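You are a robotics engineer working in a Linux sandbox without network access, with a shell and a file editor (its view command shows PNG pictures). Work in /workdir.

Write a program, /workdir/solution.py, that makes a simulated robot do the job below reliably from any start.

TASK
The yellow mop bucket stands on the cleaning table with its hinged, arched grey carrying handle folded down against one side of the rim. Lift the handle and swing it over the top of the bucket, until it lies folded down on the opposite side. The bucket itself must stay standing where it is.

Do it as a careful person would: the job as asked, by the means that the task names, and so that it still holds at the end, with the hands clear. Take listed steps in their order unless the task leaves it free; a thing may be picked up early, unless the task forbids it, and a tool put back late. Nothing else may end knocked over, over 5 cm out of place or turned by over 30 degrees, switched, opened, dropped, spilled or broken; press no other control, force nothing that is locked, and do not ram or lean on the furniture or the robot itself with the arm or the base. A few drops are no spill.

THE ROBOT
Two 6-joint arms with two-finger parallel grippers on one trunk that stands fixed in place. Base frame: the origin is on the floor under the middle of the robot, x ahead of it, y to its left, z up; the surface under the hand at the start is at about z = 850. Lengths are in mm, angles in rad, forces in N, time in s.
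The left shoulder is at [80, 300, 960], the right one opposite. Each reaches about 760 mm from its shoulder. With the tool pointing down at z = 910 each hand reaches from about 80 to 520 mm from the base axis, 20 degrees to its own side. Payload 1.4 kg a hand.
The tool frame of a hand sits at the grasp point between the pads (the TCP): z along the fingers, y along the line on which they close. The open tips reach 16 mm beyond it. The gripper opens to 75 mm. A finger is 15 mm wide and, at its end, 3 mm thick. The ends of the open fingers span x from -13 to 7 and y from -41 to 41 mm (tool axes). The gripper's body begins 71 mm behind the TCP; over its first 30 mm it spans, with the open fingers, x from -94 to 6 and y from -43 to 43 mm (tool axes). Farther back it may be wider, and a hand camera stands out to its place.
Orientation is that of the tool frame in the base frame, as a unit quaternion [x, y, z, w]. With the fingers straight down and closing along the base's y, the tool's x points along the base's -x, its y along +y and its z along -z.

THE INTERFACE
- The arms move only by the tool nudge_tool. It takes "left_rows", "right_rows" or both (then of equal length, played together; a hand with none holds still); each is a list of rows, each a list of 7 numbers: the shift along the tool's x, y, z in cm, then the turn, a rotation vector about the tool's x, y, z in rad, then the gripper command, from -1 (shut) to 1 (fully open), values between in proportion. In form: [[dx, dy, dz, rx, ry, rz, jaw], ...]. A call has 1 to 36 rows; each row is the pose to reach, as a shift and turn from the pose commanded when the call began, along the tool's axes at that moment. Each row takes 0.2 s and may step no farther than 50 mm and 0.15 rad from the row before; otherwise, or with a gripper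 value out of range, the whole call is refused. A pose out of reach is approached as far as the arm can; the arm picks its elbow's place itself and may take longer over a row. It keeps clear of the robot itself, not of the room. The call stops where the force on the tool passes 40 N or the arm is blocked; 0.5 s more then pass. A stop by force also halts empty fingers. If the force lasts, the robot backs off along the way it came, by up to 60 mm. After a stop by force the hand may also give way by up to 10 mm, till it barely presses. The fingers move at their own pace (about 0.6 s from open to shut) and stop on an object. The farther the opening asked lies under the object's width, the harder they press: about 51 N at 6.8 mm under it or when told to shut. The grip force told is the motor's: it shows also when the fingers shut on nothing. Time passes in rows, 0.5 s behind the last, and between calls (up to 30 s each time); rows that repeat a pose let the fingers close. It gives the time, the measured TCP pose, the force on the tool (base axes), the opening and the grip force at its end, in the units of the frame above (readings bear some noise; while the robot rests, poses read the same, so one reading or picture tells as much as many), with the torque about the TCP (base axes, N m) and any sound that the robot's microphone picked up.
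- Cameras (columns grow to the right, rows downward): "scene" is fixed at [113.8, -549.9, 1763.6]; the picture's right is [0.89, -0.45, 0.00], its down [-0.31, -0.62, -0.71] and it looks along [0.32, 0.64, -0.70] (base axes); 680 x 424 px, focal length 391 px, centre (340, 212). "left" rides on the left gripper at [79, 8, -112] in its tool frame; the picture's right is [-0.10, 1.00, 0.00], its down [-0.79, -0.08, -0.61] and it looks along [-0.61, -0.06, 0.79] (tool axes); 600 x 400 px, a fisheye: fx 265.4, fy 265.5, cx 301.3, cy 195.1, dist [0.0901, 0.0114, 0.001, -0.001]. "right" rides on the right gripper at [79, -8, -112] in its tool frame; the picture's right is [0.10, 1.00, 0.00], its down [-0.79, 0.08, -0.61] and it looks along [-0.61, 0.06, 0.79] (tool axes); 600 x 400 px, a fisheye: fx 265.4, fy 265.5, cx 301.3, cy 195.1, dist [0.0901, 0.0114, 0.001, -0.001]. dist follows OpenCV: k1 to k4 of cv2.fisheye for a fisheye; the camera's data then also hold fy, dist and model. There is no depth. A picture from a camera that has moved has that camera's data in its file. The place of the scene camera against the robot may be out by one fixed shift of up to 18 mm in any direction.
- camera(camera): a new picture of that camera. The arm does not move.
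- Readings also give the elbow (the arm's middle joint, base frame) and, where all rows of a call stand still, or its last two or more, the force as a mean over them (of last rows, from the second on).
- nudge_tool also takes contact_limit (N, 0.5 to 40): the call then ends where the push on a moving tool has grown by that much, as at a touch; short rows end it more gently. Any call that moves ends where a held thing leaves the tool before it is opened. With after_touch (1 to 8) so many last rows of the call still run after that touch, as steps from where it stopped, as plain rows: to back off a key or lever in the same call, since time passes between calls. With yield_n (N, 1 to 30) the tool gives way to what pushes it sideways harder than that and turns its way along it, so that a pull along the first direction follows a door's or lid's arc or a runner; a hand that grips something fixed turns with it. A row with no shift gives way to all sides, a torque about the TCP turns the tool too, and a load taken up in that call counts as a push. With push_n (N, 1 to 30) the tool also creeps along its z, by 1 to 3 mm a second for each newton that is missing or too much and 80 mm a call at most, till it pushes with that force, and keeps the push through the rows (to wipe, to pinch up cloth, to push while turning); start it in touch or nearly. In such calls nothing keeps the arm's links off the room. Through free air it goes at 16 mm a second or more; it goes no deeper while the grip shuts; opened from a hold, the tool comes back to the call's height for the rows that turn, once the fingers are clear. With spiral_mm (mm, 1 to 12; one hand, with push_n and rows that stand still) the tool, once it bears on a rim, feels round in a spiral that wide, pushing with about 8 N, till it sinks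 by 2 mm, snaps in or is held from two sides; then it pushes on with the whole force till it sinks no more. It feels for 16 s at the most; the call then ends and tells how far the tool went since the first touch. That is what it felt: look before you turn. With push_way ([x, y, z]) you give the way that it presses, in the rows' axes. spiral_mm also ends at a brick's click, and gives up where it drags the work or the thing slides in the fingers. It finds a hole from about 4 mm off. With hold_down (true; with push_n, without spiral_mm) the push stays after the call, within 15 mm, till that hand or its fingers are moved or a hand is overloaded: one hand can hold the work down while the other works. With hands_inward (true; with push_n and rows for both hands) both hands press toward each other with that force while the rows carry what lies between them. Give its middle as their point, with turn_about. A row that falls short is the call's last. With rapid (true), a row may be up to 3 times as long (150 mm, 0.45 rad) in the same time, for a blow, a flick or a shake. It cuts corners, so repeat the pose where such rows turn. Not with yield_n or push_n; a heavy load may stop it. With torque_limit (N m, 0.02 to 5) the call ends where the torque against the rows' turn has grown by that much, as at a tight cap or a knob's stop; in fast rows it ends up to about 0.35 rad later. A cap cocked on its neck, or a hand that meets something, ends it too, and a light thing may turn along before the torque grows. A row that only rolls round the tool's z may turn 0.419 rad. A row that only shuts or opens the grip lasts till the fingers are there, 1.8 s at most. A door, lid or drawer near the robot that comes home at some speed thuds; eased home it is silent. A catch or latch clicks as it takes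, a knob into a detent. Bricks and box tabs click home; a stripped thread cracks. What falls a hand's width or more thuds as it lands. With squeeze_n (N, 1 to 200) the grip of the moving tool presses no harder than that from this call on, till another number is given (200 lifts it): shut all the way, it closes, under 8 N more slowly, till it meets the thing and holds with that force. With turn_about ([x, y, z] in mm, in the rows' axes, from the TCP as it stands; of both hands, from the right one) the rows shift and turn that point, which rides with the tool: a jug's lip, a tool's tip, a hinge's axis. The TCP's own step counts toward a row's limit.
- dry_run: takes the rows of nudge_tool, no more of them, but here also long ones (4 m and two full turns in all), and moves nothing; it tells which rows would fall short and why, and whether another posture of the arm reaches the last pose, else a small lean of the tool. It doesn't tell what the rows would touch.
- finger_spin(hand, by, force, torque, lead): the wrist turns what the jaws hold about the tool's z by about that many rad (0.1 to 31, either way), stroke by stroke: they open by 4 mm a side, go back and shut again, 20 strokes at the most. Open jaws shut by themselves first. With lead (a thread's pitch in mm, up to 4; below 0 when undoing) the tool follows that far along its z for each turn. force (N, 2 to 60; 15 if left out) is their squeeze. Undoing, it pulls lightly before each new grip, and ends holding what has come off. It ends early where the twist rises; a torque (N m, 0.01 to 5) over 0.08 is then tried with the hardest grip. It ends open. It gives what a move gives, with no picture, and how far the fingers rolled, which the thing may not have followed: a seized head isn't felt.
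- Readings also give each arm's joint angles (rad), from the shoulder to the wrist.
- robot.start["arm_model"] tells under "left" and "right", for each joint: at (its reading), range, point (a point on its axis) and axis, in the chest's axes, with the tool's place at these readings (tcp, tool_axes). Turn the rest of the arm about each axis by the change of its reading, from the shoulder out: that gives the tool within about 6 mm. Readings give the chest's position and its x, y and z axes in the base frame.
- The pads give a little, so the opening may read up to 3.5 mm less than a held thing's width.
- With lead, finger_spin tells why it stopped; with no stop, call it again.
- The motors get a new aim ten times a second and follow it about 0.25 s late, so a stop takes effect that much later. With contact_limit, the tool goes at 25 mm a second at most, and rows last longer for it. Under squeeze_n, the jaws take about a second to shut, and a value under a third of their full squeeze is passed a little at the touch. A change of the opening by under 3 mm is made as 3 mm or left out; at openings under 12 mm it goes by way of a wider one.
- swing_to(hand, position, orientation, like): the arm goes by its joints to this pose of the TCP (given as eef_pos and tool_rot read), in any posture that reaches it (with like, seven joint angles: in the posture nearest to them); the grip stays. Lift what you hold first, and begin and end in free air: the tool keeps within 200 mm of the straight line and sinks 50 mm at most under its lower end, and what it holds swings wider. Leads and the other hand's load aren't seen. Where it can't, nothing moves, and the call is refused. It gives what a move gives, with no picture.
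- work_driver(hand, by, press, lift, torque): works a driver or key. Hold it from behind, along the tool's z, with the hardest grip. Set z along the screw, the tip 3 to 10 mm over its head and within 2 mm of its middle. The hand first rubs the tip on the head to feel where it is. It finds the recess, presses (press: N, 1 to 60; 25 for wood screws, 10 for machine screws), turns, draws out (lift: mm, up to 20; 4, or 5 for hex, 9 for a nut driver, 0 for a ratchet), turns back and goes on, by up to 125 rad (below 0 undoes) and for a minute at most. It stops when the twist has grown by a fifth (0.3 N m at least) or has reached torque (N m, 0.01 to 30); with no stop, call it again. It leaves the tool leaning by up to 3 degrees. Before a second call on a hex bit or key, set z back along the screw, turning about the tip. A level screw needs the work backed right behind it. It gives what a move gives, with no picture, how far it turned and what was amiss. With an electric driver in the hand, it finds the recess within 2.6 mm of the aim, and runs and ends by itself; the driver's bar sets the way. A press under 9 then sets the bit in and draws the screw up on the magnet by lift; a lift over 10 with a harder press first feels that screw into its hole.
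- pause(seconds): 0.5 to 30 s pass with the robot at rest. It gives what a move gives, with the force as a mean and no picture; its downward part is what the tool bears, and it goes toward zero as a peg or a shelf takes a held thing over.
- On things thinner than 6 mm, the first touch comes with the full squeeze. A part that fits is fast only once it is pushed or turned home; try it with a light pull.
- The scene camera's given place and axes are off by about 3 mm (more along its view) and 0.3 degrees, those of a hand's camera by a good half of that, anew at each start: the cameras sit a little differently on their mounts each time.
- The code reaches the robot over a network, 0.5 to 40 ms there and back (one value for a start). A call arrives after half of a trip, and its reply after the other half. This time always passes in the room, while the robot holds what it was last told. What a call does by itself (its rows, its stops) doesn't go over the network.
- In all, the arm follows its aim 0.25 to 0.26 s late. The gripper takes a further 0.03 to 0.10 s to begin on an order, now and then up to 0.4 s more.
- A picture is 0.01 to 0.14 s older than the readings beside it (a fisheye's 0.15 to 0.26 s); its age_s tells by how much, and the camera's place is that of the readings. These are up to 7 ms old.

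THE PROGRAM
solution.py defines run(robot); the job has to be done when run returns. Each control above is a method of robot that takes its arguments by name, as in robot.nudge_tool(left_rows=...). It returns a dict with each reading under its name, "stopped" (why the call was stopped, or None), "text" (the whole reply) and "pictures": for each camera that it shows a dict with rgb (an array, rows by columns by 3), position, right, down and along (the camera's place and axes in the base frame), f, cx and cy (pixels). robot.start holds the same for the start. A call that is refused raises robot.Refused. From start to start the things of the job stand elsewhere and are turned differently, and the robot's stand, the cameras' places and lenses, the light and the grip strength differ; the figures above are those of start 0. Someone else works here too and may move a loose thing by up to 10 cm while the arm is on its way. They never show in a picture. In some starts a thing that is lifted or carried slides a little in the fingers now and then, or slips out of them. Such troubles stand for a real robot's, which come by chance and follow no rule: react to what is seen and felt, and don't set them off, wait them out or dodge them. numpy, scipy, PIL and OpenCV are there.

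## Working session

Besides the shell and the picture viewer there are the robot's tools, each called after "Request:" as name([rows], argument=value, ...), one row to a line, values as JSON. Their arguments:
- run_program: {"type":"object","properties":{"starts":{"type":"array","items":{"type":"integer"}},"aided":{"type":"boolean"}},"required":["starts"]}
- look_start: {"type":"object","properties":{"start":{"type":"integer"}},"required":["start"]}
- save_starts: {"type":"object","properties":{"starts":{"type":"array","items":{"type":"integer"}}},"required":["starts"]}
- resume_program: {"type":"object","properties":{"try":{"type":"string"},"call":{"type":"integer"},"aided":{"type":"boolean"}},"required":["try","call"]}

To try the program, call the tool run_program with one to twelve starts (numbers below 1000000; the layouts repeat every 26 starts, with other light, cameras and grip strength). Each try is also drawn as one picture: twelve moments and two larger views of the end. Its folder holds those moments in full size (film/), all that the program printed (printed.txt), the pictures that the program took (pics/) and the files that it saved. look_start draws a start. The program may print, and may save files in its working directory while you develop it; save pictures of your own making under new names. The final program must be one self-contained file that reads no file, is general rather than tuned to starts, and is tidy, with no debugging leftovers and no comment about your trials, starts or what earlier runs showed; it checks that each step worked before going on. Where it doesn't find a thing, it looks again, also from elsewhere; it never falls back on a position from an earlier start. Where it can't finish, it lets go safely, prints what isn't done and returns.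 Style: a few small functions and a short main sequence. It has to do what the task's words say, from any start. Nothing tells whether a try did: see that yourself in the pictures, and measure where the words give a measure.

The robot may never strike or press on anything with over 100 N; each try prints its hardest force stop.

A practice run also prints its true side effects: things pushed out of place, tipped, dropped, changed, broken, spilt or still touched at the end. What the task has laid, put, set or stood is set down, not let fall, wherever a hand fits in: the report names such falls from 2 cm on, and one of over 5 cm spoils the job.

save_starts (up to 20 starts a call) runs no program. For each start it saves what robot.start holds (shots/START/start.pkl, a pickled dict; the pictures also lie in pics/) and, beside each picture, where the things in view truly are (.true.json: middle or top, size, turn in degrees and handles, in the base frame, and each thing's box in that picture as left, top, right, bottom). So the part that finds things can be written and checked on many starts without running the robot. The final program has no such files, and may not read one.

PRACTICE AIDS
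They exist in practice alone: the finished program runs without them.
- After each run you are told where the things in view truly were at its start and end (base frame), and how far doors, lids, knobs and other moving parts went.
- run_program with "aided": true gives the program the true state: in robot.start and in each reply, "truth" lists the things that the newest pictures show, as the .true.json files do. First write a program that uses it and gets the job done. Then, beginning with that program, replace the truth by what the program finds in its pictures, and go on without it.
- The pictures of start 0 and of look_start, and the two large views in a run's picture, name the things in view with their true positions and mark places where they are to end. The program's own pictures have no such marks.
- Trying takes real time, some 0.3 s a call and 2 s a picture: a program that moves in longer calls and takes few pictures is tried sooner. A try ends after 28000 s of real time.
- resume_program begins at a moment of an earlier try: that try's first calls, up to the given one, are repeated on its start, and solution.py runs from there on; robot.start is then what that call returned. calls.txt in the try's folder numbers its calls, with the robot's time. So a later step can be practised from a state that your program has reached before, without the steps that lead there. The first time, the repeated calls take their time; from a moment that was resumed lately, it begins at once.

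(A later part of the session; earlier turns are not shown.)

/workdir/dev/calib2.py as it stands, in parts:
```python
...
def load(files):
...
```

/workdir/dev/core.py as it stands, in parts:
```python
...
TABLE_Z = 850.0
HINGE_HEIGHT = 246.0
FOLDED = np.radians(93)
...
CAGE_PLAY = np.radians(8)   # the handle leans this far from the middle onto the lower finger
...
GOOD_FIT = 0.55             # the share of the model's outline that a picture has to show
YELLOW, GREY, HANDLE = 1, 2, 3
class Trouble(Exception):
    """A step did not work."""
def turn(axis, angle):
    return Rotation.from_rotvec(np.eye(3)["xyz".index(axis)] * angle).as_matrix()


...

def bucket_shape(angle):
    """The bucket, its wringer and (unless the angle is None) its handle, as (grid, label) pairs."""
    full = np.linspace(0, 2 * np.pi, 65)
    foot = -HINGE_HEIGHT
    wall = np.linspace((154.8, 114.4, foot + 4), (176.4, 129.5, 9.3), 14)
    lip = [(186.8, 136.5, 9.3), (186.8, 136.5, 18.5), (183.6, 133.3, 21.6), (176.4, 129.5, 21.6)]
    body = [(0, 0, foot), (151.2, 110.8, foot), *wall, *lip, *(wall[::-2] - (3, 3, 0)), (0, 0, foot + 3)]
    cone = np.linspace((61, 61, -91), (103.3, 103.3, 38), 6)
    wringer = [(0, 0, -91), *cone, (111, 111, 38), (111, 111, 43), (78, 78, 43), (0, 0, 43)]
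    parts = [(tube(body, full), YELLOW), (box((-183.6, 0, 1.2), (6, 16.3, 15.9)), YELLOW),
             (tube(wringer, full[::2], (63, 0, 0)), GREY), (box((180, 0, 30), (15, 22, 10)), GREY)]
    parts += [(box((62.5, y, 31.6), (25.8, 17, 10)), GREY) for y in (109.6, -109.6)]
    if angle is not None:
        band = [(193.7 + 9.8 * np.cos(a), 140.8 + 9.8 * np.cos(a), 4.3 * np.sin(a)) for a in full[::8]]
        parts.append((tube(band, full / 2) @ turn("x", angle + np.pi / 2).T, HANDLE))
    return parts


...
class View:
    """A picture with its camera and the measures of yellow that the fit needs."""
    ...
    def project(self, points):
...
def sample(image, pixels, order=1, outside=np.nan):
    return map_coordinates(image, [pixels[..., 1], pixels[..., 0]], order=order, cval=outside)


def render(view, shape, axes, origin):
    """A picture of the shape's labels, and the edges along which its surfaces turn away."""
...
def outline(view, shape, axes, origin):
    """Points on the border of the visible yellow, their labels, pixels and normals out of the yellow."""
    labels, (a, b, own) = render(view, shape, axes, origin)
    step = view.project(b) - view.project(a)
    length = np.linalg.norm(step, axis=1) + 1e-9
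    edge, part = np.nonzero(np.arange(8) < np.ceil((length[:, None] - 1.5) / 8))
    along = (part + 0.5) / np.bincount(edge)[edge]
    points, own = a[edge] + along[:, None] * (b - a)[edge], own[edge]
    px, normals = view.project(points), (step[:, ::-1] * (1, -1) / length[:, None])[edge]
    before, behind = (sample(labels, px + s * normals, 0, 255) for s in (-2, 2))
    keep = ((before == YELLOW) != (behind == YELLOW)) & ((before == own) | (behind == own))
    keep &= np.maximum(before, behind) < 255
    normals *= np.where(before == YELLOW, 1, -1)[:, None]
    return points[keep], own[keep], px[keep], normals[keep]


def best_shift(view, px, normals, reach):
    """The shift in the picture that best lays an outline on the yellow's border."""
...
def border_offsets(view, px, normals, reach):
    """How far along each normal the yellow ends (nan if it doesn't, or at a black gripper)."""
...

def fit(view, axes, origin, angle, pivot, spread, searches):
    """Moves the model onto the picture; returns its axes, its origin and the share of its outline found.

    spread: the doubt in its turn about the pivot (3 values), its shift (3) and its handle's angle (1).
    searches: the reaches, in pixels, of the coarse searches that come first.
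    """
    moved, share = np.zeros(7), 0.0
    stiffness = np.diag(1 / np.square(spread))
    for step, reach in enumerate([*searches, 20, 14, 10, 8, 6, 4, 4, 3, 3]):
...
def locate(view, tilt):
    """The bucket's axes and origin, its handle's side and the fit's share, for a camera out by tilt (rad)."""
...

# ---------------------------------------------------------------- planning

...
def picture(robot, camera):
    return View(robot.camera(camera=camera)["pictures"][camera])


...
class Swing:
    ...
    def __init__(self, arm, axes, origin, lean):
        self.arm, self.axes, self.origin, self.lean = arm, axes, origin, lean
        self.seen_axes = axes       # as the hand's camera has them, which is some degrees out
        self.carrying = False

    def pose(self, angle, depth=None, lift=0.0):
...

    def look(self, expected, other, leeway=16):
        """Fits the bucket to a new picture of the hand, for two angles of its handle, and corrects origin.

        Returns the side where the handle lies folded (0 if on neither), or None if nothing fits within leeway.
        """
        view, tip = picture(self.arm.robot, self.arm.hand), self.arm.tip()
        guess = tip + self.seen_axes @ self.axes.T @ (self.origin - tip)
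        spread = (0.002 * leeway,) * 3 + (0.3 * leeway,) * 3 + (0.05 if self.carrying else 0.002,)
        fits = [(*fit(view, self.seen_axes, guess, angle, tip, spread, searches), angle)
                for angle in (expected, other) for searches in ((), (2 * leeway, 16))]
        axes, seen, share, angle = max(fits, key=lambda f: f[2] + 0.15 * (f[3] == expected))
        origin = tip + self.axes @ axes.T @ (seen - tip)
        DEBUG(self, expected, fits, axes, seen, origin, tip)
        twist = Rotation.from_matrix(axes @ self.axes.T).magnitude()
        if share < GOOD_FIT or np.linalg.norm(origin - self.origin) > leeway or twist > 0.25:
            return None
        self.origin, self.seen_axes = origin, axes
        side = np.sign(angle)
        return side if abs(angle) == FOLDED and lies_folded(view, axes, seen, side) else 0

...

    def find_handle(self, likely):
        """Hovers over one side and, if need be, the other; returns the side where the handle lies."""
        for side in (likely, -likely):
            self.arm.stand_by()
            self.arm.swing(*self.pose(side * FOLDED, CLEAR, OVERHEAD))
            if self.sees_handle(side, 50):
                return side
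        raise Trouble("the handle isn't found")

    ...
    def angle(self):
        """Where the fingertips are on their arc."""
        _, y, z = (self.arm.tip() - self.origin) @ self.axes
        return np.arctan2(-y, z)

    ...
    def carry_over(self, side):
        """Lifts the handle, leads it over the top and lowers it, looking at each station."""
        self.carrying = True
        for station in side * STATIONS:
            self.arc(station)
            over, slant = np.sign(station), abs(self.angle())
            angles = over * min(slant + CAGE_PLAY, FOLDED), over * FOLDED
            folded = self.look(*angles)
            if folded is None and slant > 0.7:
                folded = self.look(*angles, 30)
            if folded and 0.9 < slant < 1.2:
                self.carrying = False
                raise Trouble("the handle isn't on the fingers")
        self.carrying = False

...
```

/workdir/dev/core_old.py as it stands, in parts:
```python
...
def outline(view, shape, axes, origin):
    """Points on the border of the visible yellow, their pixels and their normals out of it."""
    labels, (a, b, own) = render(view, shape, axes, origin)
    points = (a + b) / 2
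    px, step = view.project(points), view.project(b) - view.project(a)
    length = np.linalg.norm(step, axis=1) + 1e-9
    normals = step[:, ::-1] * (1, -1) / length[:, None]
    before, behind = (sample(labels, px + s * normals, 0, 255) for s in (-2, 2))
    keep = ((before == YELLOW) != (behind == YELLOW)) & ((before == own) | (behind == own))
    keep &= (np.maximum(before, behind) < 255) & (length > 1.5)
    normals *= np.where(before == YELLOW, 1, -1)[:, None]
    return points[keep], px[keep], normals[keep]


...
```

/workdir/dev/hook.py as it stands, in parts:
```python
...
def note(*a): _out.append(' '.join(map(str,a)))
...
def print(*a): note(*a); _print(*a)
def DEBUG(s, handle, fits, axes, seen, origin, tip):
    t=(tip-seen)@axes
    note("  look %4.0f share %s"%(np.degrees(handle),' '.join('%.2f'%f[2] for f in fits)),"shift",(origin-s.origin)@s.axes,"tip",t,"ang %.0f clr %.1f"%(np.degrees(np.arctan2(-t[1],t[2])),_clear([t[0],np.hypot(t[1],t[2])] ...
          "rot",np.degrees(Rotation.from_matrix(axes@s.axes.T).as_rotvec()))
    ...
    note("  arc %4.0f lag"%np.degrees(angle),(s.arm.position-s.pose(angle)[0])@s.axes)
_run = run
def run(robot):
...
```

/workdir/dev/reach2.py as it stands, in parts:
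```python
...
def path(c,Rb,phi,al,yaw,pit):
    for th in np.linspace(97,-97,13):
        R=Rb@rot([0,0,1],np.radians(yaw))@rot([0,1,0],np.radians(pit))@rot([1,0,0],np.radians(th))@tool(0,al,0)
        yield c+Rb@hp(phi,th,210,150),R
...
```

View /tmp/odd.png

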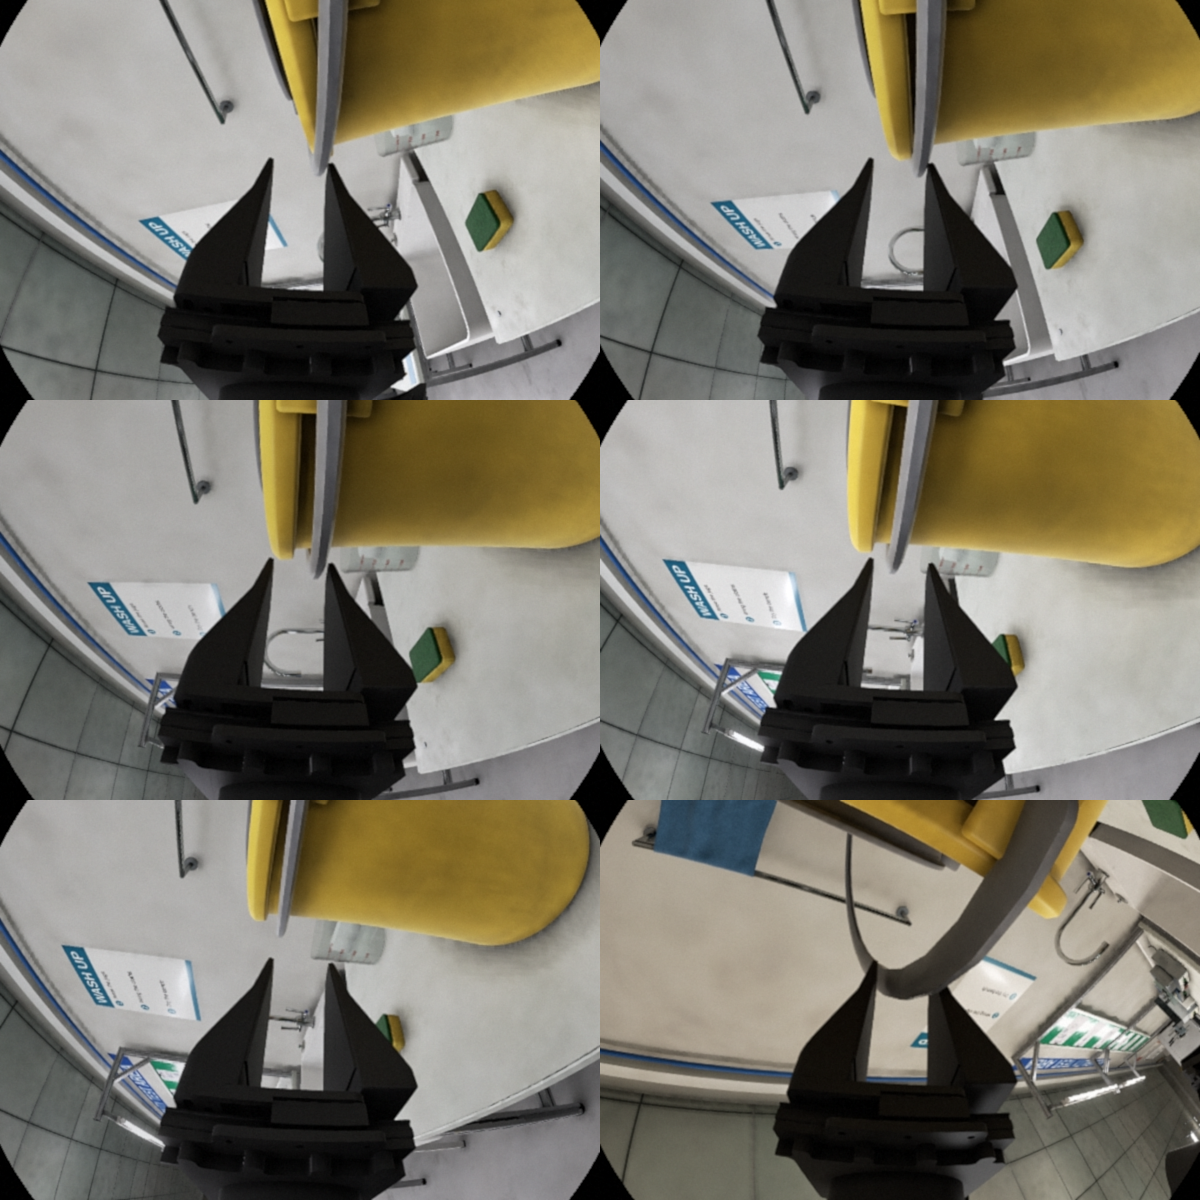

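```bash
cd /workdir/dev && cat > over.py <<'E'
import sys,pickle,cv2
from core import *
ims=[]
for a in sys.argv[1:]:
    run,k,mode=a.split(':')
    d=[d for d in pickle.load(open('/tmp/cache/%s.pkl'%run,'rb')) if d['k']==int(k)][0]
    v=View(d['cam']); A,o=d['axes'],d['origin']; th=np.radians(d['true'])
    if mode=='bare':
        for _ in range(2): A,o,sh=fit(v,A,o,None,d['tip'],(.032,)*3+(4.8,)*3+(.002,),())
    else: sh=d['share']
    pts,lab,px,nr=outline(v,bucket_shape(th),A,o); off=border_offsets(v,px,nr,4)
    print(a,round(sh,2),((d['tip']-o)@A).round(1),'handle offs',off[lab==HANDLE].round(1))
    x0=150;S=3
    im=cv2.resize(np.ascontiguousarray(d['cam']['rgb'][:200,x0:x0+200,::-1]),None,fx=S,fy=S,interpolation=cv2.INTER_CUBIC)
    for p,f in zip(px,off):
        cv2.circle(im,(int((p[0]-x0+.5)*S),int((p[1]+.5)*S)),2,(0,255,0) if abs(f)<1.2 else (255,0,0) if np.isnan(f) else (0,0,255),-1)
    cv2.putText(im,a,(5,590),0,.6,(0,0,255),2); ims.append(im)
cv2.imwrite('/tmp/over.png',np.vstack([np.hstack(ims[i:i+2]) for i in range(0,len(ims),2)]))
E
python3 over.py 010_start36:84:full 010_start36:84:bare 013_start42:33:full 013_start42:33:bare
```

```text
010_start36:84:full 0.54 [-158.2   79.3   -3.3] handle offs [ nan  nan -4.4 -3.4 -2.8 -2.2 -1.5 -0.8 -0.1  0.6  1.   1.4  1.9  2.3
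  2.8  3.1  3.7  4.4  nan  nan  nan  nan  nan  nan  4.3  3.7  3.1  2.6
  2.2  4.1  0.5  0.9  1.1 -0.  -0.3 -1.   1.7  1.   0.7  0.2  nan  nan]
010_start36:84:bare 0.97 [-161.5   78.7   -8.5] handle offs [ 1.7  1.5  1.7  1.7  1.9  1.9  2.1  2.2  2.3  2.4  2.4  2.5  2.6  2.6
  2.5  2.6  2.6  3.   3.1  2.7  3.7  3.5  nan  nan  nan  nan  nan  nan
  nan  4.2  4.   4.1  3.9  3.8  3.4  3.5  3.1  3.   2.8  2.5  2.3  2.1
  1.7  1.5  1.2  0.8 -1.8 -1.9 -2.2 -2.4 -2.3  0.5  0.4  0.3  0.5 -1.7
  0.2  0.5 -0.3  0.6  0.5  0.5 -0.1  0.1  nan  nan -2.   nan]
013_start42:33:full 0.8 [-158.6  -80.5   -4. ] handle offs [ nan -0.8 -1.4 -1.3 -1.5 -1.2 -1.  -1.6  1.5 -1.3 -1.7  1.5 -1.4  1.9
  nan  nan  nan  nan  nan  nan  nan -3.9  2.9  3.   2.8  2.9  2.8  2.6
  2.2  1.8  1.9  1.6  1.6  1.1  1.3  1.7  1.2  1.2  1.3  0.9  1.2  1.1
  1.   1.2  1.1  1.   1.2  1.1  0.9  1.   1.   0.9  0.9  0.8  0.7  0.6
  0.6  0.5  nan  0.4  0.6  0.8  0.8  0.8  0.9  0.9  0.7  0.8  1.   0.9
  1.3  0.7  0.9  1.6  1.8  2.4  2.6  2.6  2.7  2.6]
013_start42:33:bare 0.97 [-156.4  -81.6   -4.2] handle offs [-0.3 -0.2 -0.3 -0.3 -0.3 -0.4 -0.9 -1.3 -1.2 -1.6 -1.8 -2.1 -1.5 -2.2
 -0.2 -0.5 -0.6 -0.4 -0.3  0.1  0.3  0.1  2.8  0.2  0.3  0.5  3.9  3.7
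  4.   nan  nan  nan  nan  nan -3.2 -0.3  2.8  2.5  2.3  2.2  2.1  nan
  0.1 -0.   0.2  0.1  0.  -0.1 -0.1 -0.1 -0.4 -0.7 -0.4 -0.5 -0.6 -0.4
 -0.4 -0.3  0.3  0.5  0.5  0.5  0.5  nan]
```

View /tmp/over.png

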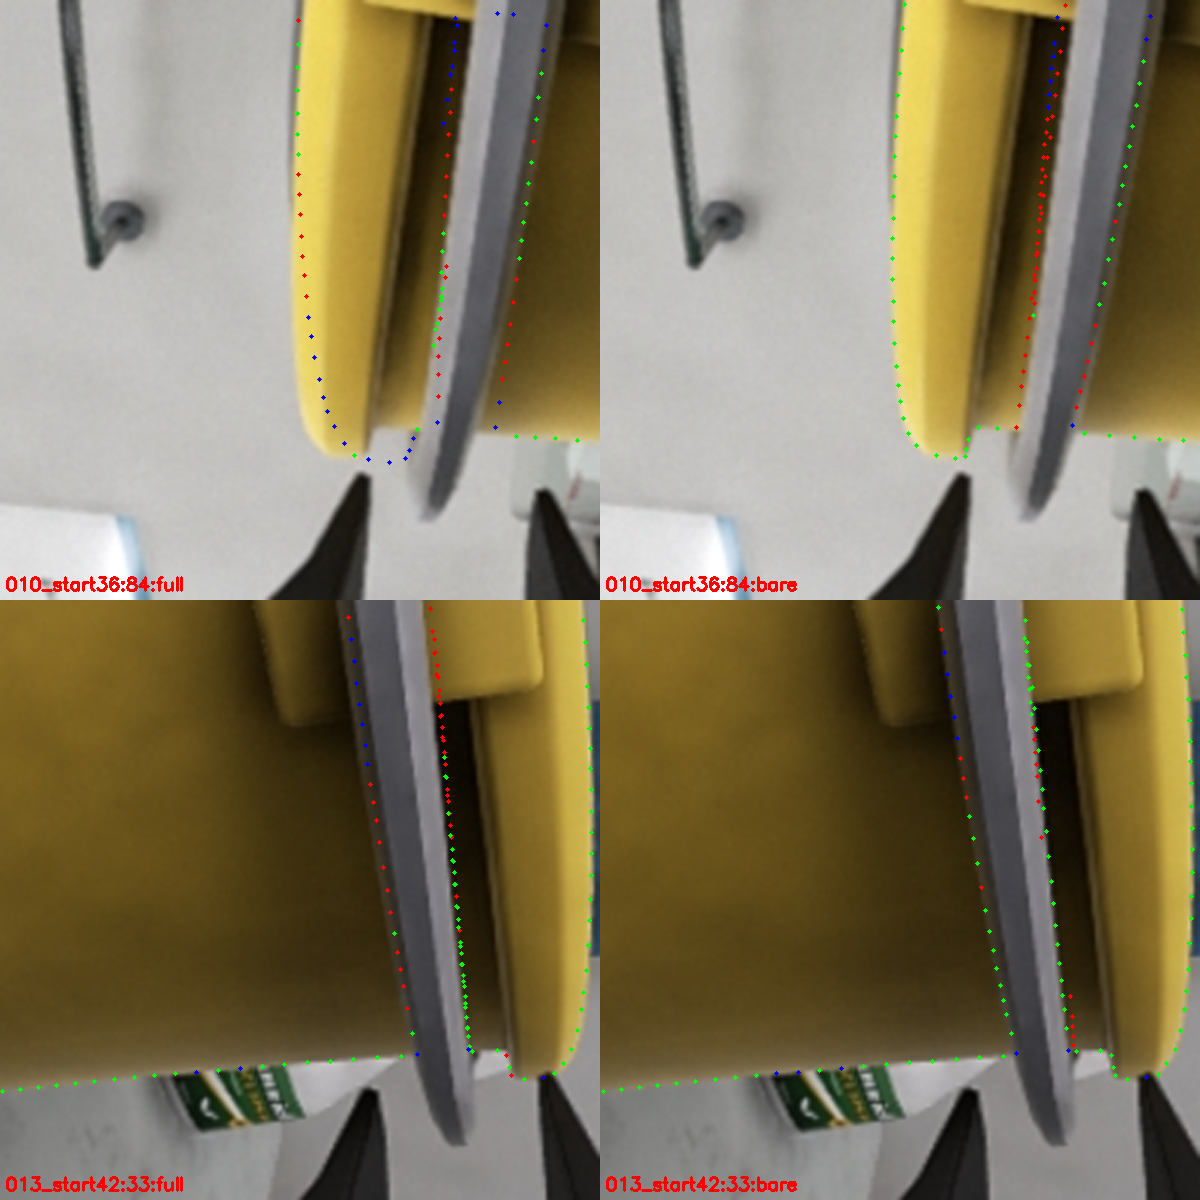

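```bash
cd /workdir/dev && cat > variants.py <<'E'
import sys,pickle,glob,os
from core import *
def fitv(view, axes, origin, angle, pivot, spread, searches, hw):
    moved, share = np.zeros(7), 0.0
    stiffness = np.diag(1 / np.square(spread))
    for step, reach in enumerate([*searches, 20, 14, 10, 8, 6, 4, 4, 3, 3]):
        shape = bucket_shape(None if angle is None else angle + moved[6])
        points, labels, px, normals = outline(view, shape, axes, origin)
        if hw==0:
            k=labels!=HANDLE; points,labels,px,normals=points[k],labels[k],px[k],normals[k]
        if len(points) < 20: return axes, origin, 0.0, 0
        if step < len(searches):
            offsets, scale = normals @ best_shift(view, px, normals, reach), 8.0
            weights = np.full(len(px), scale ** -2)
        else:
            offsets, scale = border_offsets(view, px, normals, reach), reach / 3
            hidden = np.isnan(offsets) & (sample(view.bright, px + 3 * normals) < 60)
            c=(labels!=HANDLE)|(hw==1)
            share = (abs(offsets[c]) < 1.2).sum() / max(30, (~hidden[c]).sum())
            weights = np.nan_to_num(scale ** 2 / (scale ** 2 + offsets ** 2) ** 2)*np.where(labels==HANDLE,hw,1)
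        slopes = np.stack([((view.project(points + 0.1 * e) - px) * normals).sum(1) / 0.1 for e in np.eye(3)], 1)
        swung = np.cross(points - origin, slopes) @ axes[:, 0] * (labels == HANDLE)
        jacobian = np.c_[np.cross(points - pivot, slopes), slopes, swung]
        change = np.linalg.solve(jacobian.T * weights @ jacobian + stiffness, jacobian.T * weights @ np.nan_to_num(offsets) - stiffness @ moved)
        rotation = Rotation.from_rotvec(change[:3]).as_matrix()
        axes, origin = rotation @ axes, pivot + rotation @ (origin - pivot) + change[3:6]
        pivot, moved = pivot + change[3:6], moved + change
    return axes, origin, share, len(points)
V={'full':(1,True),'w.15':(.15,True),'occl':(0,True),'bare':(0,False)}
def go(f):
    D=pickle.load(open(f,'rb')); out={n:[] for n in V}; prev={}
    log=pickle.load(open(D[0]['run']+'/log.pkl','rb')); A=None
    for r in log:
        for x in r.get('truth',[]) or []:
            if x['name']=='mop bucket handle': A=turn('z',np.arctan2(x['axis'][1],x['axis'][0])); o=np.array(x['pivot'])
    if A is None: A,o,_,_=locate(View([r for r in log[1:] if 'scene' in r.get('pictures',{})][0]['pictures']['scene']),.005)
    for d in D:
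        v=View(d['cam']); tip=d['tip']; first=d['t'][2]>100
        for n,(hw,handle) in V.items():
            dR,dt=(np.eye(3),np.zeros(3)) if first or n not in prev else prev[n]
            t=(tip-o-dt)@A; ha=np.arctan2(-t[1],t[2]); carried=t[0]>-170
            g=np.clip(ha+np.sign(ha)*CAGE_PLAY,-FOLDED,FOLDED) if carried else np.sign(ha)*FOLDED
            L=50 if first else 16
            sp=(0.002*L,)*3+(0.3*L,)*3+(.05 if carried else .002,)
            a,oo,sh,cnt=max([fitv(v,dR@A,tip+dR@(o+dt-tip),g if handle else None,tip,sp,s,hw) for s in ((),(2*L,16))],key=lambda x:x[2])
            t=(tip-oo)@a; ndt=tip-A@t-o
            out[n].append(dict(k=d['k'],share=sh,cnt=cnt,t=t,dt=ndt@A,jump=(ndt-dt)@A,rot=np.degrees(Rotation.from_matrix(a@A.T).as_rotvec()),rjump=np.degrees(Rotation.from_matrix(a@A.T@dR.T).magnitude()),true=d['true'],aided=d['aided'],first=first,axes=a,origin=oo))
            if sh>.55: prev[n]=(a@A.T,ndt)
    return out
if __name__=='__main__':
    os.makedirs('/tmp/var',exist_ok=True)
    for f in sys.argv[1:]: pickle.dump(go(f),open('/tmp/var/'+os.path.basename(f),'wb'))
E
time (ls /tmp/cache/*.pkl | OMP_NUM_THREADS=1 timeout 570 xargs -P2 -n4 python3 variants.py); ls /tmp/var | wc -l
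```

```text
38
real	2m39.196s
user	5m7.613s
sys	0m1.667s
```

```bash
cd /workdir/dev && cat > varstat.py <<'E'
import pickle,glob,numpy as np,collections,sys
np.set_printoptions(precision=1,suppress=True,linewidth=220)
R={f[9:-4]:pickle.load(open(f,'rb')) for f in sorted(glob.glob('/tmp/var/*.pkl'))}
def clear(t):
    t=np.array([t[0],np.hypot(t[1],t[2])]);g=np.array([t[0]/186.8**2,t[1]/136.5**2]); k=np.hypot(t[0]/186.8,t[1]/136.5)
    return (k-1)*k/np.linalg.norm(g)
def phase(d):
    t=d['t']; ha=abs(np.degrees(np.arctan2(-t[1],t[2])))
    return 'hover' if d['first'] else 'out' if t[0]<-170 else 'in 0-25' if ha<25 else 'in 25-45' if ha<45 else 'in 45-72' if ha<72 else 'in 72+'
names=list(next(iter(R.values())))
for ph in ('hover','out','in 72+','in 45-72','in 25-45','in 0-25'):
    print(ph)
    for n in names:
        L=[(r[n][i],r['occl'][i]) for r in R.values() for i in range(len(r[n])) if phase(r['occl'][i])==ph]
        sh=np.array([d['share'] for d,_ in L]); j=np.array([d['jump'] for d,_ in L]); rj=np.array([d['rjump'] for d,_ in L])
        df=np.array([d['t']-e['t'] for d,e in L]); dc=np.array([clear(d['t'])-clear(e['t']) for d,e in L])
        res=np.array([abs(d['true'])-abs(np.degrees(np.arctan2(-d['t'][1],d['t'][2]))) for d,_ in L if d['aided'] and 10<abs(d['true'])<90] or [0])
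        print('  %-5s n%3d share min %.2f q05 %.2f med %.2f <.55:%2d cnt min %3d | jump rms'%(n,len(L),sh.min(),np.quantile(sh,.05),np.median(sh),(sh<.55).sum(),min(d['cnt'] for d,_ in L)),np.sqrt((j**2).mean(0)),'rot %.2f'%np.sqrt((rj**2).mean()),'| vs occl',np.sqrt((df**2).mean(0)),'clr %.1f±%.1f max %.1f'%(dc.mean(),dc.std(),abs(dc).max()),'| play %.1f±%.1f'%(np.median(res),1.48*np.median(abs(res-np.median(res)))))
E
python3 varstat.py
```

```text
hover
  full  n 53 share min 0.36 q05 0.58 med 0.79 <.55: 3 cnt min  93 | jump rms [11.5  7.1  9.6] rot 3.86 | vs occl [5.7 3.5 3.1] clr 1.6±4.1 max 17.1 | play 0.0±0.0
  w.15  n 53 share min 0.65 q05 0.68 med 0.76 <.55: 0 cnt min  97 | jump rms [10.8  7.   9.3] rot 3.84 | vs occl [4.5 2.8 2.5] clr 1.3±3.2 max 12.6 | play 0.0±0.0
  occl  n 53 share min 0.63 q05 0.68 med 0.78 <.55: 0 cnt min  55 | jump rms [9.5 6.5 9.7] rot 3.81 | vs occl [0. 0. 0.] clr 0.0±0.0 max 0.0 | play 0.0±0.0
  bare  n 53 share min 0.63 q05 0.65 med 0.75 <.55: 0 cnt min  59 | jump rms [ 8.7  5.8 10. ] rot 3.79 | vs occl [3.8 2.5 2. ] clr -0.3±2.1 max 10.3 | play 0.0±0.0
out
  full  n183 share min 0.43 q05 0.76 med 0.88 <.55: 4 cnt min 103 | jump rms [2.4 1.7 1.9] rot 1.10 | vs occl [4.3 3.8 0.5] clr 0.4±1.9 max 8.2 | play 10.5±0.5
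  w.15  n183 share min 0.68 q05 0.82 med 0.92 <.55: 0 cnt min 103 | jump rms [1.8 1.3 1.9] rot 0.84 | vs occl [3.  2.7 0.4] clr 0.0±1.2 max 7.9 | play 12.4±0.5
  occl  n183 share min 0.74 q05 0.81 med 0.91 <.55: 0 cnt min  62 | jump rms [2.1 1.3 2.2] rot 0.92 | vs occl [0. 0. 0.] clr 0.0±0.0 max 0.0 | play 11.3±0.7
  bare  n183 share min 0.72 q05 0.82 med 0.94 <.55: 0 cnt min  64 | jump rms [2.1 1.2 2.4] rot 0.86 | vs occl [2.3 2.4 0.3] clr -0.2±1.0 max 3.8 | play 10.4±0.6
in 72+
  full  n204 share min 0.48 q05 0.72 med 0.88 <.55: 2 cnt min  95 | jump rms [1.6 1.7 1.1] rot 1.00 | vs occl [4.4 3.9 0.9] clr 0.0±1.3 max 5.3 | play 7.4±1.2
  w.15  n204 share min 0.75 q05 0.85 med 0.95 <.55: 0 cnt min  96 | jump rms [1.4 1.3 0.9] rot 0.76 | vs occl [3.5 2.9 0.4] clr 0.2±0.8 max 2.3 | play 7.0±1.1
  occl  n204 share min 0.58 q05 0.81 med 0.93 <.55: 0 cnt min  65 | jump rms [1.4 1.  1. ] rot 0.70 | vs occl [0. 0. 0.] clr 0.0±0.0 max 0.0 | play 7.1±1.1
  bare  n204 share min 0.83 q05 0.87 med 0.94 <.55: 0 cnt min  67 | jump rms [0.8 0.8 0.9] rot 0.50 | vs occl [2.9 2.4 0.3] clr 0.0±0.6 max 2.0 | play 7.1±0.8
in 45-72
  full  n207 share min 0.47 q05 0.73 med 0.90 <.55: 1 cnt min  79 | jump rms [1.6 1.6 0.8] rot 0.80 | vs occl [3.3 2.6 0.6] clr -0.2±1.3 max 4.5 | play 7.3±1.0
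  w.15  n207 share min 0.68 q05 0.80 med 0.94 <.55: 0 cnt min  79 | jump rms [1.1 1.3 0.8] rot 0.72 | vs occl [2.8 2.3 0.5] clr -0.2±1.0 max 3.8 | play 7.3±1.1
  occl  n207 share min 0.58 q05 0.77 med 0.91 <.55: 0 cnt min  53 | jump rms [1.1 1.  0.9] rot 0.69 | vs occl [0. 0. 0.] clr 0.0±0.0 max 0.0 | play 7.0±1.5
  bare  n207 share min 0.57 q05 0.75 med 0.90 <.55: 0 cnt min  60 | jump rms [0.8 0.8 0.8] rot 0.59 | vs occl [2.3 1.9 0.4] clr -0.0±0.7 max 2.5 | play 7.5±0.9
in 25-45
  full  n 69 share min 0.65 q05 0.76 med 0.93 <.55: 0 cnt min  68 | jump rms [2.2 1.9 1.5] rot 0.90 | vs occl [2.3 2.5 0.5] clr -0.0±0.8 max 4.6 | play 6.9±1.1
  w.15  n 69 share min 0.49 q05 0.82 med 0.95 <.55: 1 cnt min  65 | jump rms [1.5 1.3 1.5] rot 0.87 | vs occl [2.  2.2 0.4] clr -0.2±0.8 max 5.2 | play 6.7±1.2
  occl  n 69 share min 0.63 q05 0.78 med 0.92 <.55: 0 cnt min  57 | jump rms [1.4 1.3 1.7] rot 0.91 | vs occl [0. 0. 0.] clr 0.0±0.0 max 0.0 | play 6.8±1.3
  bare  n 69 share min 0.51 q05 0.69 med 0.89 <.55: 1 cnt min  53 | jump rms [1.1 1.2 1.7] rot 0.83 | vs occl [1.5 1.6 0.2] clr -0.0±0.3 max 1.3 | play 7.0±1.3
in 0-25
  full  n 63 share min 0.66 q05 0.69 med 0.83 <.55: 0 cnt min  73 | jump rms [1.6 1.6 1.5] rot 0.92 | vs occl [1.1 2.5 0.3] clr -0.1±0.4 max 1.7 | play 4.9±2.5
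  w.15  n 63 share min 0.77 q05 0.87 med 0.94 <.55: 0 cnt min  74 | jump rms [1.3 1.5 1.6] rot 0.90 | vs occl [0.8 2.2 0.2] clr -0.1±0.3 max 1.7 | play 4.8±2.7
  occl  n 63 share min 0.52 q05 0.81 med 0.93 <.55: 1 cnt min  58 | jump rms [1.8 1.5 1.5] rot 0.79 | vs occl [0. 0. 0.] clr 0.0±0.0 max 0.0 | play 4.9±2.9
  bare  n 63 share min 0.53 q05 0.79 med 0.91 <.55: 1 cnt min  65 | jump rms [1.6 1.2 1.5] rot 0.82 | vs occl [0.5 1.2 0.1] clr 0.0±0.2 max 1.0 | play 5.0±2.2
```

```bash
cd /workdir/dev && cp core.py core_v1.py && python3 - <<'E'
p='core.py'
s=open(p).read()
def rep(a,b):
    global s
    assert s.count(a)==1,(a,s.count(a))
    s=s.replace(a,b)
rep('''def bucket_shape(angle):
    """The bucket, its wringer and (unless the angle is None) its handle, as (grid, label) pairs."""''',
'''def bucket_shape(angle=None):
    """The bucket, its wringer and (if its angle is given) its handle, as (grid, label) pairs."""''')
rep('''    """Points on the border of the visible yellow, their labels, pixels and normals out of the yellow."""''',
'''    """Points on the border of the visible yellow, their pixels and their normals out of the yellow."""''')
rep("return points[keep], own[keep], px[keep], normals[keep]","return points[keep], px[keep], normals[keep]")
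i=s.index("def fit(view"); j=s.index("# ---------------------------------------------------------------- planning")
s=s[:i]+'''def fit(view, axes, origin, pivot, spread, searches):
    """Moves the model onto the picture; returns its axes, its origin and the share of its outline found.

    The handle is left out: it mirrors the bucket's yellow, which blurs its edges.
    spread: the doubt in the model's turn about the pivot (3 values) and in its shift (3).
    searches: the reaches, in pixels, of the coarse searches that come first.
    """
    shape, moved, share = bucket_shape(), np.zeros(6), 0.0
    stiffness = np.diag(1 / np.square(spread))
    for step, reach in enumerate([*searches, 20, 14, 10, 8, 6, 4, 4, 3, 3]):
        points, px, normals = outline(view, shape, axes, origin)
        if len(points) < 20:
            return axes, origin, 0.0
        if step < len(searches):
            offsets, scale = normals @ best_shift(view, px, normals, reach), 8.0
            weights = np.full(len(px), scale ** -2)
        else:
            offsets, scale = border_offsets(view, px, normals, reach), reach / 3
            hidden = np.isnan(offsets) & (sample(view.bright, px + 3 * normals) < 60)
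            share = (abs(offsets) < 1.2).sum() / max(30, (~hidden).sum())
            weights = np.nan_to_num(scale ** 2 / (scale ** 2 + offsets ** 2) ** 2)
        slopes = np.stack([((view.project(points + 0.1 * e) - px) * normals).sum(1) / 0.1 for e in np.eye(3)], 1)
        jacobian = np.c_[np.cross(points - pivot, slopes), slopes]
        change = np.linalg.solve(jacobian.T * weights @ jacobian + stiffness,
                                 jacobian.T * weights @ np.nan_to_num(offsets) - stiffness @ moved)
        rotation = Rotation.from_rotvec(change[:3]).as_matrix()
        axes, origin = rotation @ axes, pivot + rotation @ (origin - pivot) + change[3:]
        pivot, moved = pivot + change[3:], moved + change
    return axes, origin, share


def lies_folded(view, axes, origin, side, rival=None):
    """Whether the handle hides the yellow behind its resting place on this side (1 right, -1 left).

    What it would hide at the rival angle as well doesn't count.
    """
    otherwise, _ = render(view, bucket_shape(rival), axes, origin)
    folded, _ = render(view, bucket_shape(side * FOLDED), axes, origin)
    strip = cv2.erode(np.uint8((otherwise == YELLOW) & (folded == HANDLE)), np.ones((3, 3))) > 0
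    strip &= (view.bright > 50) | (view.yellow > 0.25)
    lies_folded.last = strip.sum(), (view.yellow[strip] < 0.2).sum() / max(20, strip.sum())  # DEBUG
    return (view.yellow[strip] < 0.2).sum() > 0.65 * max(20, strip.sum())


def locate(view, tilt):
    """The bucket's axes and origin, its handle's side and the fit's share, for a camera out by tilt (rad)."""
    middle = np.array([550.0, 0.0, TABLE_Z + HINGE_HEIGHT])
    spread = (tilt, tilt, 0.4, 300, 300, 8 + 300 * tilt)
    fits = [fit(view, turn("z", yaw), middle, middle, spread, (200, 60, 16)) for yaw in (-0.7, 0.0, 0.7)]
    axes, origin, _ = max(fits, key=lambda f: f[2])
    axes, origin, share = fit(view, axes, origin, origin, spread, ())
    near = 1 if axes[:, 1] @ (view.place - origin) < 0 else -1
    side = near if lies_folded(view, axes, origin, near) else -near
    return turn("z", np.arctan2(axes[1, 0], axes[0, 0])), np.r_[origin[:2], middle[2]], side, share


'''+s[j:]
i=s.index("    def look(self"); j=s.index("    def find_handle(self")
s=s[:i]+'''    def look(self, leeway=16):
        """Fits the bucket to a new picture of the hand and corrects origin.

        Returns the picture with the bucket's axes and origin in it, or None if nothing fits within leeway.
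        """
        view, tip = picture(self.arm.robot, self.arm.hand), self.arm.tip()
        guess = tip + self.seen_axes @ self.axes.T @ (self.origin - tip)
        spread = (0.002 * leeway,) * 3 + (0.3 * leeway,) * 3
        fits = [fit(view, self.seen_axes, guess, tip, spread, searches) for searches in ((), (2 * leeway, 16))]
        axes, seen, share = max(fits, key=lambda f: f[2])
        origin = tip + self.axes @ axes.T @ (seen - tip)
        DEBUG(self, fits, axes, seen, origin, tip)
        twist = Rotation.from_matrix(axes @ self.axes.T).magnitude()
        if share < GOOD_FIT or np.linalg.norm(origin - self.origin) > leeway or twist > 0.25:
            return None
        self.origin, self.seen_axes = origin, axes
        return view, axes, seen

    def sees_handle(self, side, leeway=16):
        """Whether the handle lies folded on this side; the bucket has to be where it is expected."""
        sight = self.look(leeway)
        if sight is None:
            raise Trouble("the bucket isn't where it was seen")
        return lies_folded(*sight, side)

'''+s[j:]
i=s.index("            over, slant = np.sign(station)"); j=s.index("                self.carrying = False\n                raise")
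s=s[:i]+'''            over, slant = np.sign(station), abs(self.angle())
            sight = self.look()
            if sight is None and slant > 0.7:
                sight = self.look(30)
            if sight and 0.75 < slant < 1.2 and lies_folded(*sight, over, over * (slant + CAGE_PLAY)):
'''+s[j:]
open(p,'w').write(s)
h=open('hook.py').read()
h=h.replace("def DEBUG(s, handle, fits,","def DEBUG(s, fits,").replace('"  look %4.0f share %s"%(np.degrees(handle),','"  look share %s"%(')
h=h.replace("_run = run","""_lf=lies_folded
def lies_folded(*a):
    r=_lf(*a); note('     folded?',a[3],r,'%d %.2f'%lies_folded.last); return r
_run = run""")
open('hook.py','w').write(h)
E
cat > loc.py <<'E'
import glob,json,re,sys,pickle
from core import *
import core_v1
from PIL import Image
truth={}
for f in glob.glob('../shots/*/pics/*scene.true.json')+glob.glob('../shots/*/*scene.true.json'):
    n=int(re.search(r'shots/(\d+)',f).group(1)); T=json.load(open(f)); T=T if isinstance(T,list) else T.get('things',T)
    for x in T:
        if x['name']=='mop bucket handle': truth[n%26]=(np.array(x['pivot']),np.degrees(np.arctan2(x['axis'][1],x['axis'][0])))
print(len(truth))
for r in sorted(glob.glob('../runs/01[0-3]_*')):
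    n=int(r.split('start')[1])
    for f in sorted(glob.glob(r+'/pics/*_scene.png'))[1:3]:
        c=json.load(open(f[:-3]+'json')); c['rgb']=np.array(Image.open(f).convert('RGB')); out=''
        for m in (sys.modules['core'],core_v1):
            A,o,s,sh=m.locate(m.View(c),.005); t=truth.get(n%26,(o*np.nan,np.nan))
            out+=' | d %5.1f %5.1f yaw %5.1f side %2d sh %.2f'%(*(o-t[0])[:2],np.degrees(np.arctan2(A[1,0],A[0,0]))-t[1],s,sh)
        print(r[8:],f[-13:-10],out,'%d %.2f'%lies_folded.last)
E
python3 loc.py
```

```text
26
010_start26 006  | d   1.6 -23.7 yaw  -0.2 side  1 sh 0.77 | d   1.7 -23.8 yaw   0.0 side  1 sh 0.86 782 1.00
010_start27 006  | d   5.1  -5.4 yaw   0.0 side  1 sh 0.77 | d   5.2  -5.9 yaw   0.2 side  1 sh 0.84 778 1.00
010_start28 006  | d  -0.7   0.6 yaw   0.2 side  1 sh 0.88 | d  -0.7   0.6 yaw   0.2 side  1 sh 0.89 982 0.02
010_start29 006  | d -15.1  -4.1 yaw  -1.2 side  1 sh 0.75 | d -15.0  -4.4 yaw  -1.1 side  1 sh 0.82 628 1.00
010_start30 006  | d -16.7 -23.5 yaw  -0.2 side  1 sh 0.76 | d -15.7 -22.1 yaw  -0.4 side  1 sh 0.80 1721 0.99
010_start31 006  | d  -1.9 -14.7 yaw  -0.4 side  1 sh 0.92 | d  -2.1 -15.0 yaw  -0.3 side  1 sh 0.96 662 1.00
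010_start32 006  | d  -7.7  -3.4 yaw  -1.0 side  1 sh 0.89 | d  -7.9  -3.8 yaw  -0.9 side  1 sh 0.93 574 1.00
010_start33 006  | d  -5.5   6.3 yaw  -0.7 side  1 sh 0.84 | d  -5.5   5.4 yaw  -0.7 side  1 sh 0.84 578 1.00
010_start34 006  | d  -9.2  -3.2 yaw  -0.5 side  1 sh 0.75 | d  -9.0  -3.8 yaw  -0.3 side  1 sh 0.84 789 1.00
010_start35 006  | d   2.1  15.5 yaw   0.3 side  1 sh 0.91 | d   2.1  15.5 yaw   0.3 side  1 sh 0.91 794 0.02
010_start36 006  | d  -7.8  -2.2 yaw  -0.4 side  1 sh 0.83 | d  -7.9  -2.5 yaw  -0.4 side  1 sh 0.79 593 1.00
010_start37 006  | d -10.5  -0.2 yaw   0.5 side  1 sh 0.94 | d -10.6   0.0 yaw   0.3 side  1 sh 0.93 554 0.05
011_start0 006  | d   0.3 -10.1 yaw  -0.6 side  1 sh 0.77 | d   1.8  -8.9 yaw  -0.1 side  1 sh 0.89 730 1.00
011_start0 013  | d   0.2 -10.3 yaw  -0.6 side  1 sh 0.77 | d   1.6  -9.1 yaw  -0.1 side  1 sh 0.90 729 1.00
011_start1 006  | d   4.4 -13.1 yaw   0.1 side  1 sh 0.79 | d   4.3 -14.2 yaw   0.1 side  1 sh 0.82 740 1.00
011_start1 018  | d   4.3 -13.3 yaw   0.2 side  1 sh 0.81 | d   4.0 -14.8 yaw   0.2 side  1 sh 0.82 739 1.00
011_start15 006  | d   0.3  14.1 yaw   0.4 side  1 sh 0.89 | d   0.2  14.1 yaw   0.3 side  1 sh 0.90 802 0.04
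011_start18 007  | d  -4.8   3.1 yaw  -0.0 side  1 sh 0.88 | d  -4.9   3.0 yaw   0.1 side  1 sh 0.89 934 0.03
011_start18 079  | d  -5.3   3.7 yaw  -0.0 side -1 sh 0.82 | d  -5.2   3.5 yaw  -0.1 side -1 sh 0.92 931 1.00
011_start19 007  | d  -5.6  -4.1 yaw   0.0 side  1 sh 0.82 | d  -5.7  -4.6 yaw   0.1 side  1 sh 0.78 571 1.00
011_start21 007  | d  -8.5   1.0 yaw   0.2 side  1 sh 0.85 | d  -8.0   0.9 yaw   0.2 side  1 sh 0.88 755 0.09
011_start3 006  | d  -1.1  -0.6 yaw  -0.1 side  1 sh 0.91 | d  -1.0  -0.7 yaw  -0.1 side  1 sh 0.92 977 0.03
011_start3 041  | d  -1.0  -0.8 yaw  -0.1 side  1 sh 0.92 | d  -0.9  -0.9 yaw  -0.1 side  1 sh 0.93 977 0.03
011_start4 006  | d -10.3 -10.2 yaw  -0.3 side  1 sh 0.79 | d -10.5 -10.6 yaw  -0.3 side  1 sh 0.85 665 1.00
011_start5 006  | d  -5.1   0.4 yaw  -0.5 side  1 sh 0.82 | d  -5.6  -0.3 yaw  -0.4 side  1 sh 0.80 709 1.00
011_start6 006  | d   0.9  -1.5 yaw  -0.8 side  1 sh 0.86 | d   0.7  -1.9 yaw  -0.7 side  1 sh 0.86 532 1.00
011_start8 006  | d  -9.7 -18.5 yaw   0.1 side  1 sh 0.70 | d  -9.1 -18.1 yaw  -0.1 side  1 sh 0.76 1838 1.00
011_start8 069  | d  -9.7 -18.3 yaw  -0.2 side  1 sh 0.72 | d  -9.0 -18.0 yaw  -0.4 side  1 sh 0.78 1842 1.00
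011_start9 006  | d   4.3  -2.1 yaw  -0.1 side  1 sh 0.86 | d   4.2  -2.1 yaw  -0.0 side  1 sh 0.85 921 0.04
011_start9 081  | d   4.5  -1.7 yaw  -0.2 side -1 sh 0.73 | d   4.5  -1.6 yaw   0.1 side -1 sh 0.85 908 1.00
012_start38 006  | d  -7.6   2.3 yaw   0.0 side  1 sh 0.78 | d  -7.3   2.3 yaw  -0.0 side  1 sh 0.81 895 1.00
012_start39 006  | d  -0.6   5.5 yaw  -0.1 side  1 sh 0.88 | d  -0.5   5.2 yaw   0.4 side  1 sh 0.79 531 1.00
012_start40 006  | d   2.7   7.3 yaw  -0.3 side  1 sh 0.88 | d   2.8   7.3 yaw  -0.3 side  1 sh 0.86 1708 0.05
012_start41 006  | d -13.1 -10.0 yaw  -0.4 side  1 sh 0.76 | d -13.0 -10.4 yaw  -0.7 side  1 sh 0.89 868 1.00
012_start42 006  | d  -0.8  -5.7 yaw  -0.7 side  1 sh 0.89 | d  -1.0  -5.9 yaw  -0.3 side  1 sh 0.92 526 1.00
012_start42 029  | d  -0.9  -5.8 yaw  -0.6 side  1 sh 0.89 | d  -1.2  -6.0 yaw  -0.4 side  1 sh 0.93 522 1.00
012_start43 006  | d  -1.8 -18.0 yaw  -0.4 side  1 sh 0.74 | d  -1.6 -18.3 yaw  -0.2 side  1 sh 0.80 868 1.00
012_start44 006  | d -11.5   6.8 yaw  -0.0 side  1 sh 0.88 | d -11.3   6.7 yaw  -0.1 side  1 sh 0.87 967 0.04
012_start45 006  | d -14.3 -10.0 yaw  -0.5 side  1 sh 0.81 | d -14.7 -11.1 yaw  -0.3 side  1 sh 0.75 378 1.00
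012_start46 006  | d   2.5  -9.2 yaw  -0.1 side  1 sh 0.73 | d   3.1 -10.5 yaw  -0.1 side  1 sh 0.77 2450 0.99
012_start46 026  | d   2.4  -9.1 yaw  -0.1 side  1 sh 0.72 | d   3.2 -10.5 yaw  -0.1 side  1 sh 0.78 2459 0.99
012_start47 006  | d  -7.7  -6.8 yaw   0.1 side  1 sh 0.87 | d  -7.2  -6.2 yaw   0.4 side  1 sh 0.84 506 1.00
012_start48 006  | d  -7.3  -7.9 yaw  -0.5 side  1 sh 0.82 | d  -7.5  -8.1 yaw  -0.4 side  1 sh 0.79 576 1.00
012_start48 020  | d  -6.9  -7.5 yaw  -0.6 side  1 sh 0.82 | d  -7.2  -7.8 yaw  -0.4 side  1 sh 0.79 575 1.00
012_start49 006  | d   9.7   1.8 yaw  -0.5 side  1 sh 0.76 | d   9.7   1.0 yaw  -0.4 side  1 sh 0.85 569 1.00
013_start42 006  | d  -0.8  -5.8 yaw  -0.7 side  1 sh 0.89 | d  -1.0  -5.9 yaw  -0.4 side  1 sh 0.93 529 1.00
013_start42 024  | d  -0.9  -5.9 yaw  -0.7 side  1 sh 0.88 | d  -1.2  -6.2 yaw  -0.3 side  1 sh 0.91 529 1.00
013_start46 006  | d   2.4  -9.0 yaw  -0.1 side  1 sh 0.75 | d   3.1 -10.5 yaw  -0.1 side  1 sh 0.78 2450 0.99
013_start46 022  | d   2.4  -9.1 yaw  -0.1 side  1 sh 0.73 | d   3.3 -10.8 yaw  -0.1 side  1 sh 0.77 2451 0.99
013_start48 006  | d  -7.3  -7.9 yaw  -0.5 side  1 sh 0.82 | d  -7.4  -8.1 yaw  -0.4 side  1 sh 0.78 575 1.00
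```

```bash
cd /workdir/dev && cat > votes2.py <<'E'
import pickle,glob,collections
from core import *
G=collections.defaultdict(list)
for f in sorted(glob.glob('/tmp/cache/*.pkl')):
    for d,e in zip(pickle.load(open(f,'rb')),pickle.load(open(f.replace('cache','var'),'rb'))['bare']):
        if e['share']<.55: continue
        v=View(d['cam']); t=e['t']; ha=np.arctan2(-t[1],t[2]); side=np.sign(ha); x,z=t[0],t[2]
        inside=x>-170 and z<100
        if inside and not .6<abs(ha)<1.3: 
            if abs(ha)<1.55 or side<0: continue
            inside=False
        lies_folded(v,e['axes'],e['origin'],side,side*(abs(ha)+CAGE_PLAY) if inside else None)
        folded=bool(abs(d['true'])>91 and np.sign(d['true'])==side)
        key=('in',int(np.round(np.degrees(ha)/10)*10),folded) if inside else ('out','hover' if z>100 else 'z60' if z>30 else 'clear' if x<-195 else 'near',int(side),folded)
        G[key].append((*lies_folded.last,f[11:-4],d['k']))
for key in sorted(G,key=str):
    a=np.array([r[:2] for r in G[key]],float); w=G[key][a[:,1].argmin() if key[-1] else a[:,1].argmax()]
    print(key,len(a),'n %d..%d f %.2f..%.2f'%(a[:,0].min(),a[:,0].max(),a[:,1].min(),a[:,1].max()),w[2:])
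E
python3 votes2.py
```

```text
('in', -30, False) 7 n 3805..6281 f 0.00..0.02 ('010_start26', 62)
('in', -40, False) 11 n 1230..5042 f 0.00..0.47 ('007_start18', 35)
('in', -50, False) 39 n 1124..4485 f 0.00..0.36 ('007_start18', 37)
('in', -60, False) 49 n 1366..3163 f 0.00..0.60 ('007_start18', 39)
('in', -70, False) 34 n 706..2328 f 0.01..0.86 ('007_start18', 41)
('in', 40, False) 27 n 3298..6029 f 0.01..0.12 ('013_start46', 67)
('in', 50, False) 6 n 2529..3354 f 0.01..0.03 ('007_start4', 26)
('in', 50, True) 1 n 4268..4268 f 0.99..0.99 ('006_start18', 31)
('in', 60, False) 38 n 2006..3629 f 0.01..0.23 ('009_start0', 34)
('in', 60, True) 1 n 3408..3408 f 0.97..0.97 ('006_start18', 33)
('in', 70, False) 42 n 1405..3241 f 0.01..0.13 ('009_start1', 39)
('in', 70, True) 2 n 1906..2873 f 0.16..0.97 ('009_start0', 40)
('out', 'clear', -1, False) 1 n 1670..1670 f 0.14..0.14 ('006_start18', 11)
('out', 'clear', -1, True) 31 n 1605..1933 f 0.92..1.00 ('010_start32', 84)
('out', 'clear', 1, True) 47 n 1289..2015 f 0.91..1.00 ('010_start30', 13)
('out', 'hover', -1, False) 4 n 1697..2154 f 0.03..0.12 ('006_start18', 8)
('out', 'hover', -1, True) 2 n 1667..2406 f 0.87..0.94 ('011_start18', 69)
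('out', 'hover', 1, True) 47 n 1867..3141 f 0.73..1.00 ('010_start30', 8)
('out', 'near', -1, False) 1 n 2211..2211 f 0.18..0.18 ('006_start18', 14)
('out', 'near', 1, False) 1 n 2779..2779 f 0.45..0.45 ('009_start1', 41)
('out', 'near', 1, True) 90 n 1667..3727 f 0.79..1.00 ('010_start30', 20)
('out', 'z60', -1, True) 1 n 2691..2691 f 1.00..1.00 ('011_start9', 65)
('out', 'z60', 1, False) 2 n 2591..2609 f 0.32..0.33 ('009_start3', 43)
('out', 'z60', 1, True) 55 n 875..2761 f 0.72..1.00 ('010_start30', 11)
```

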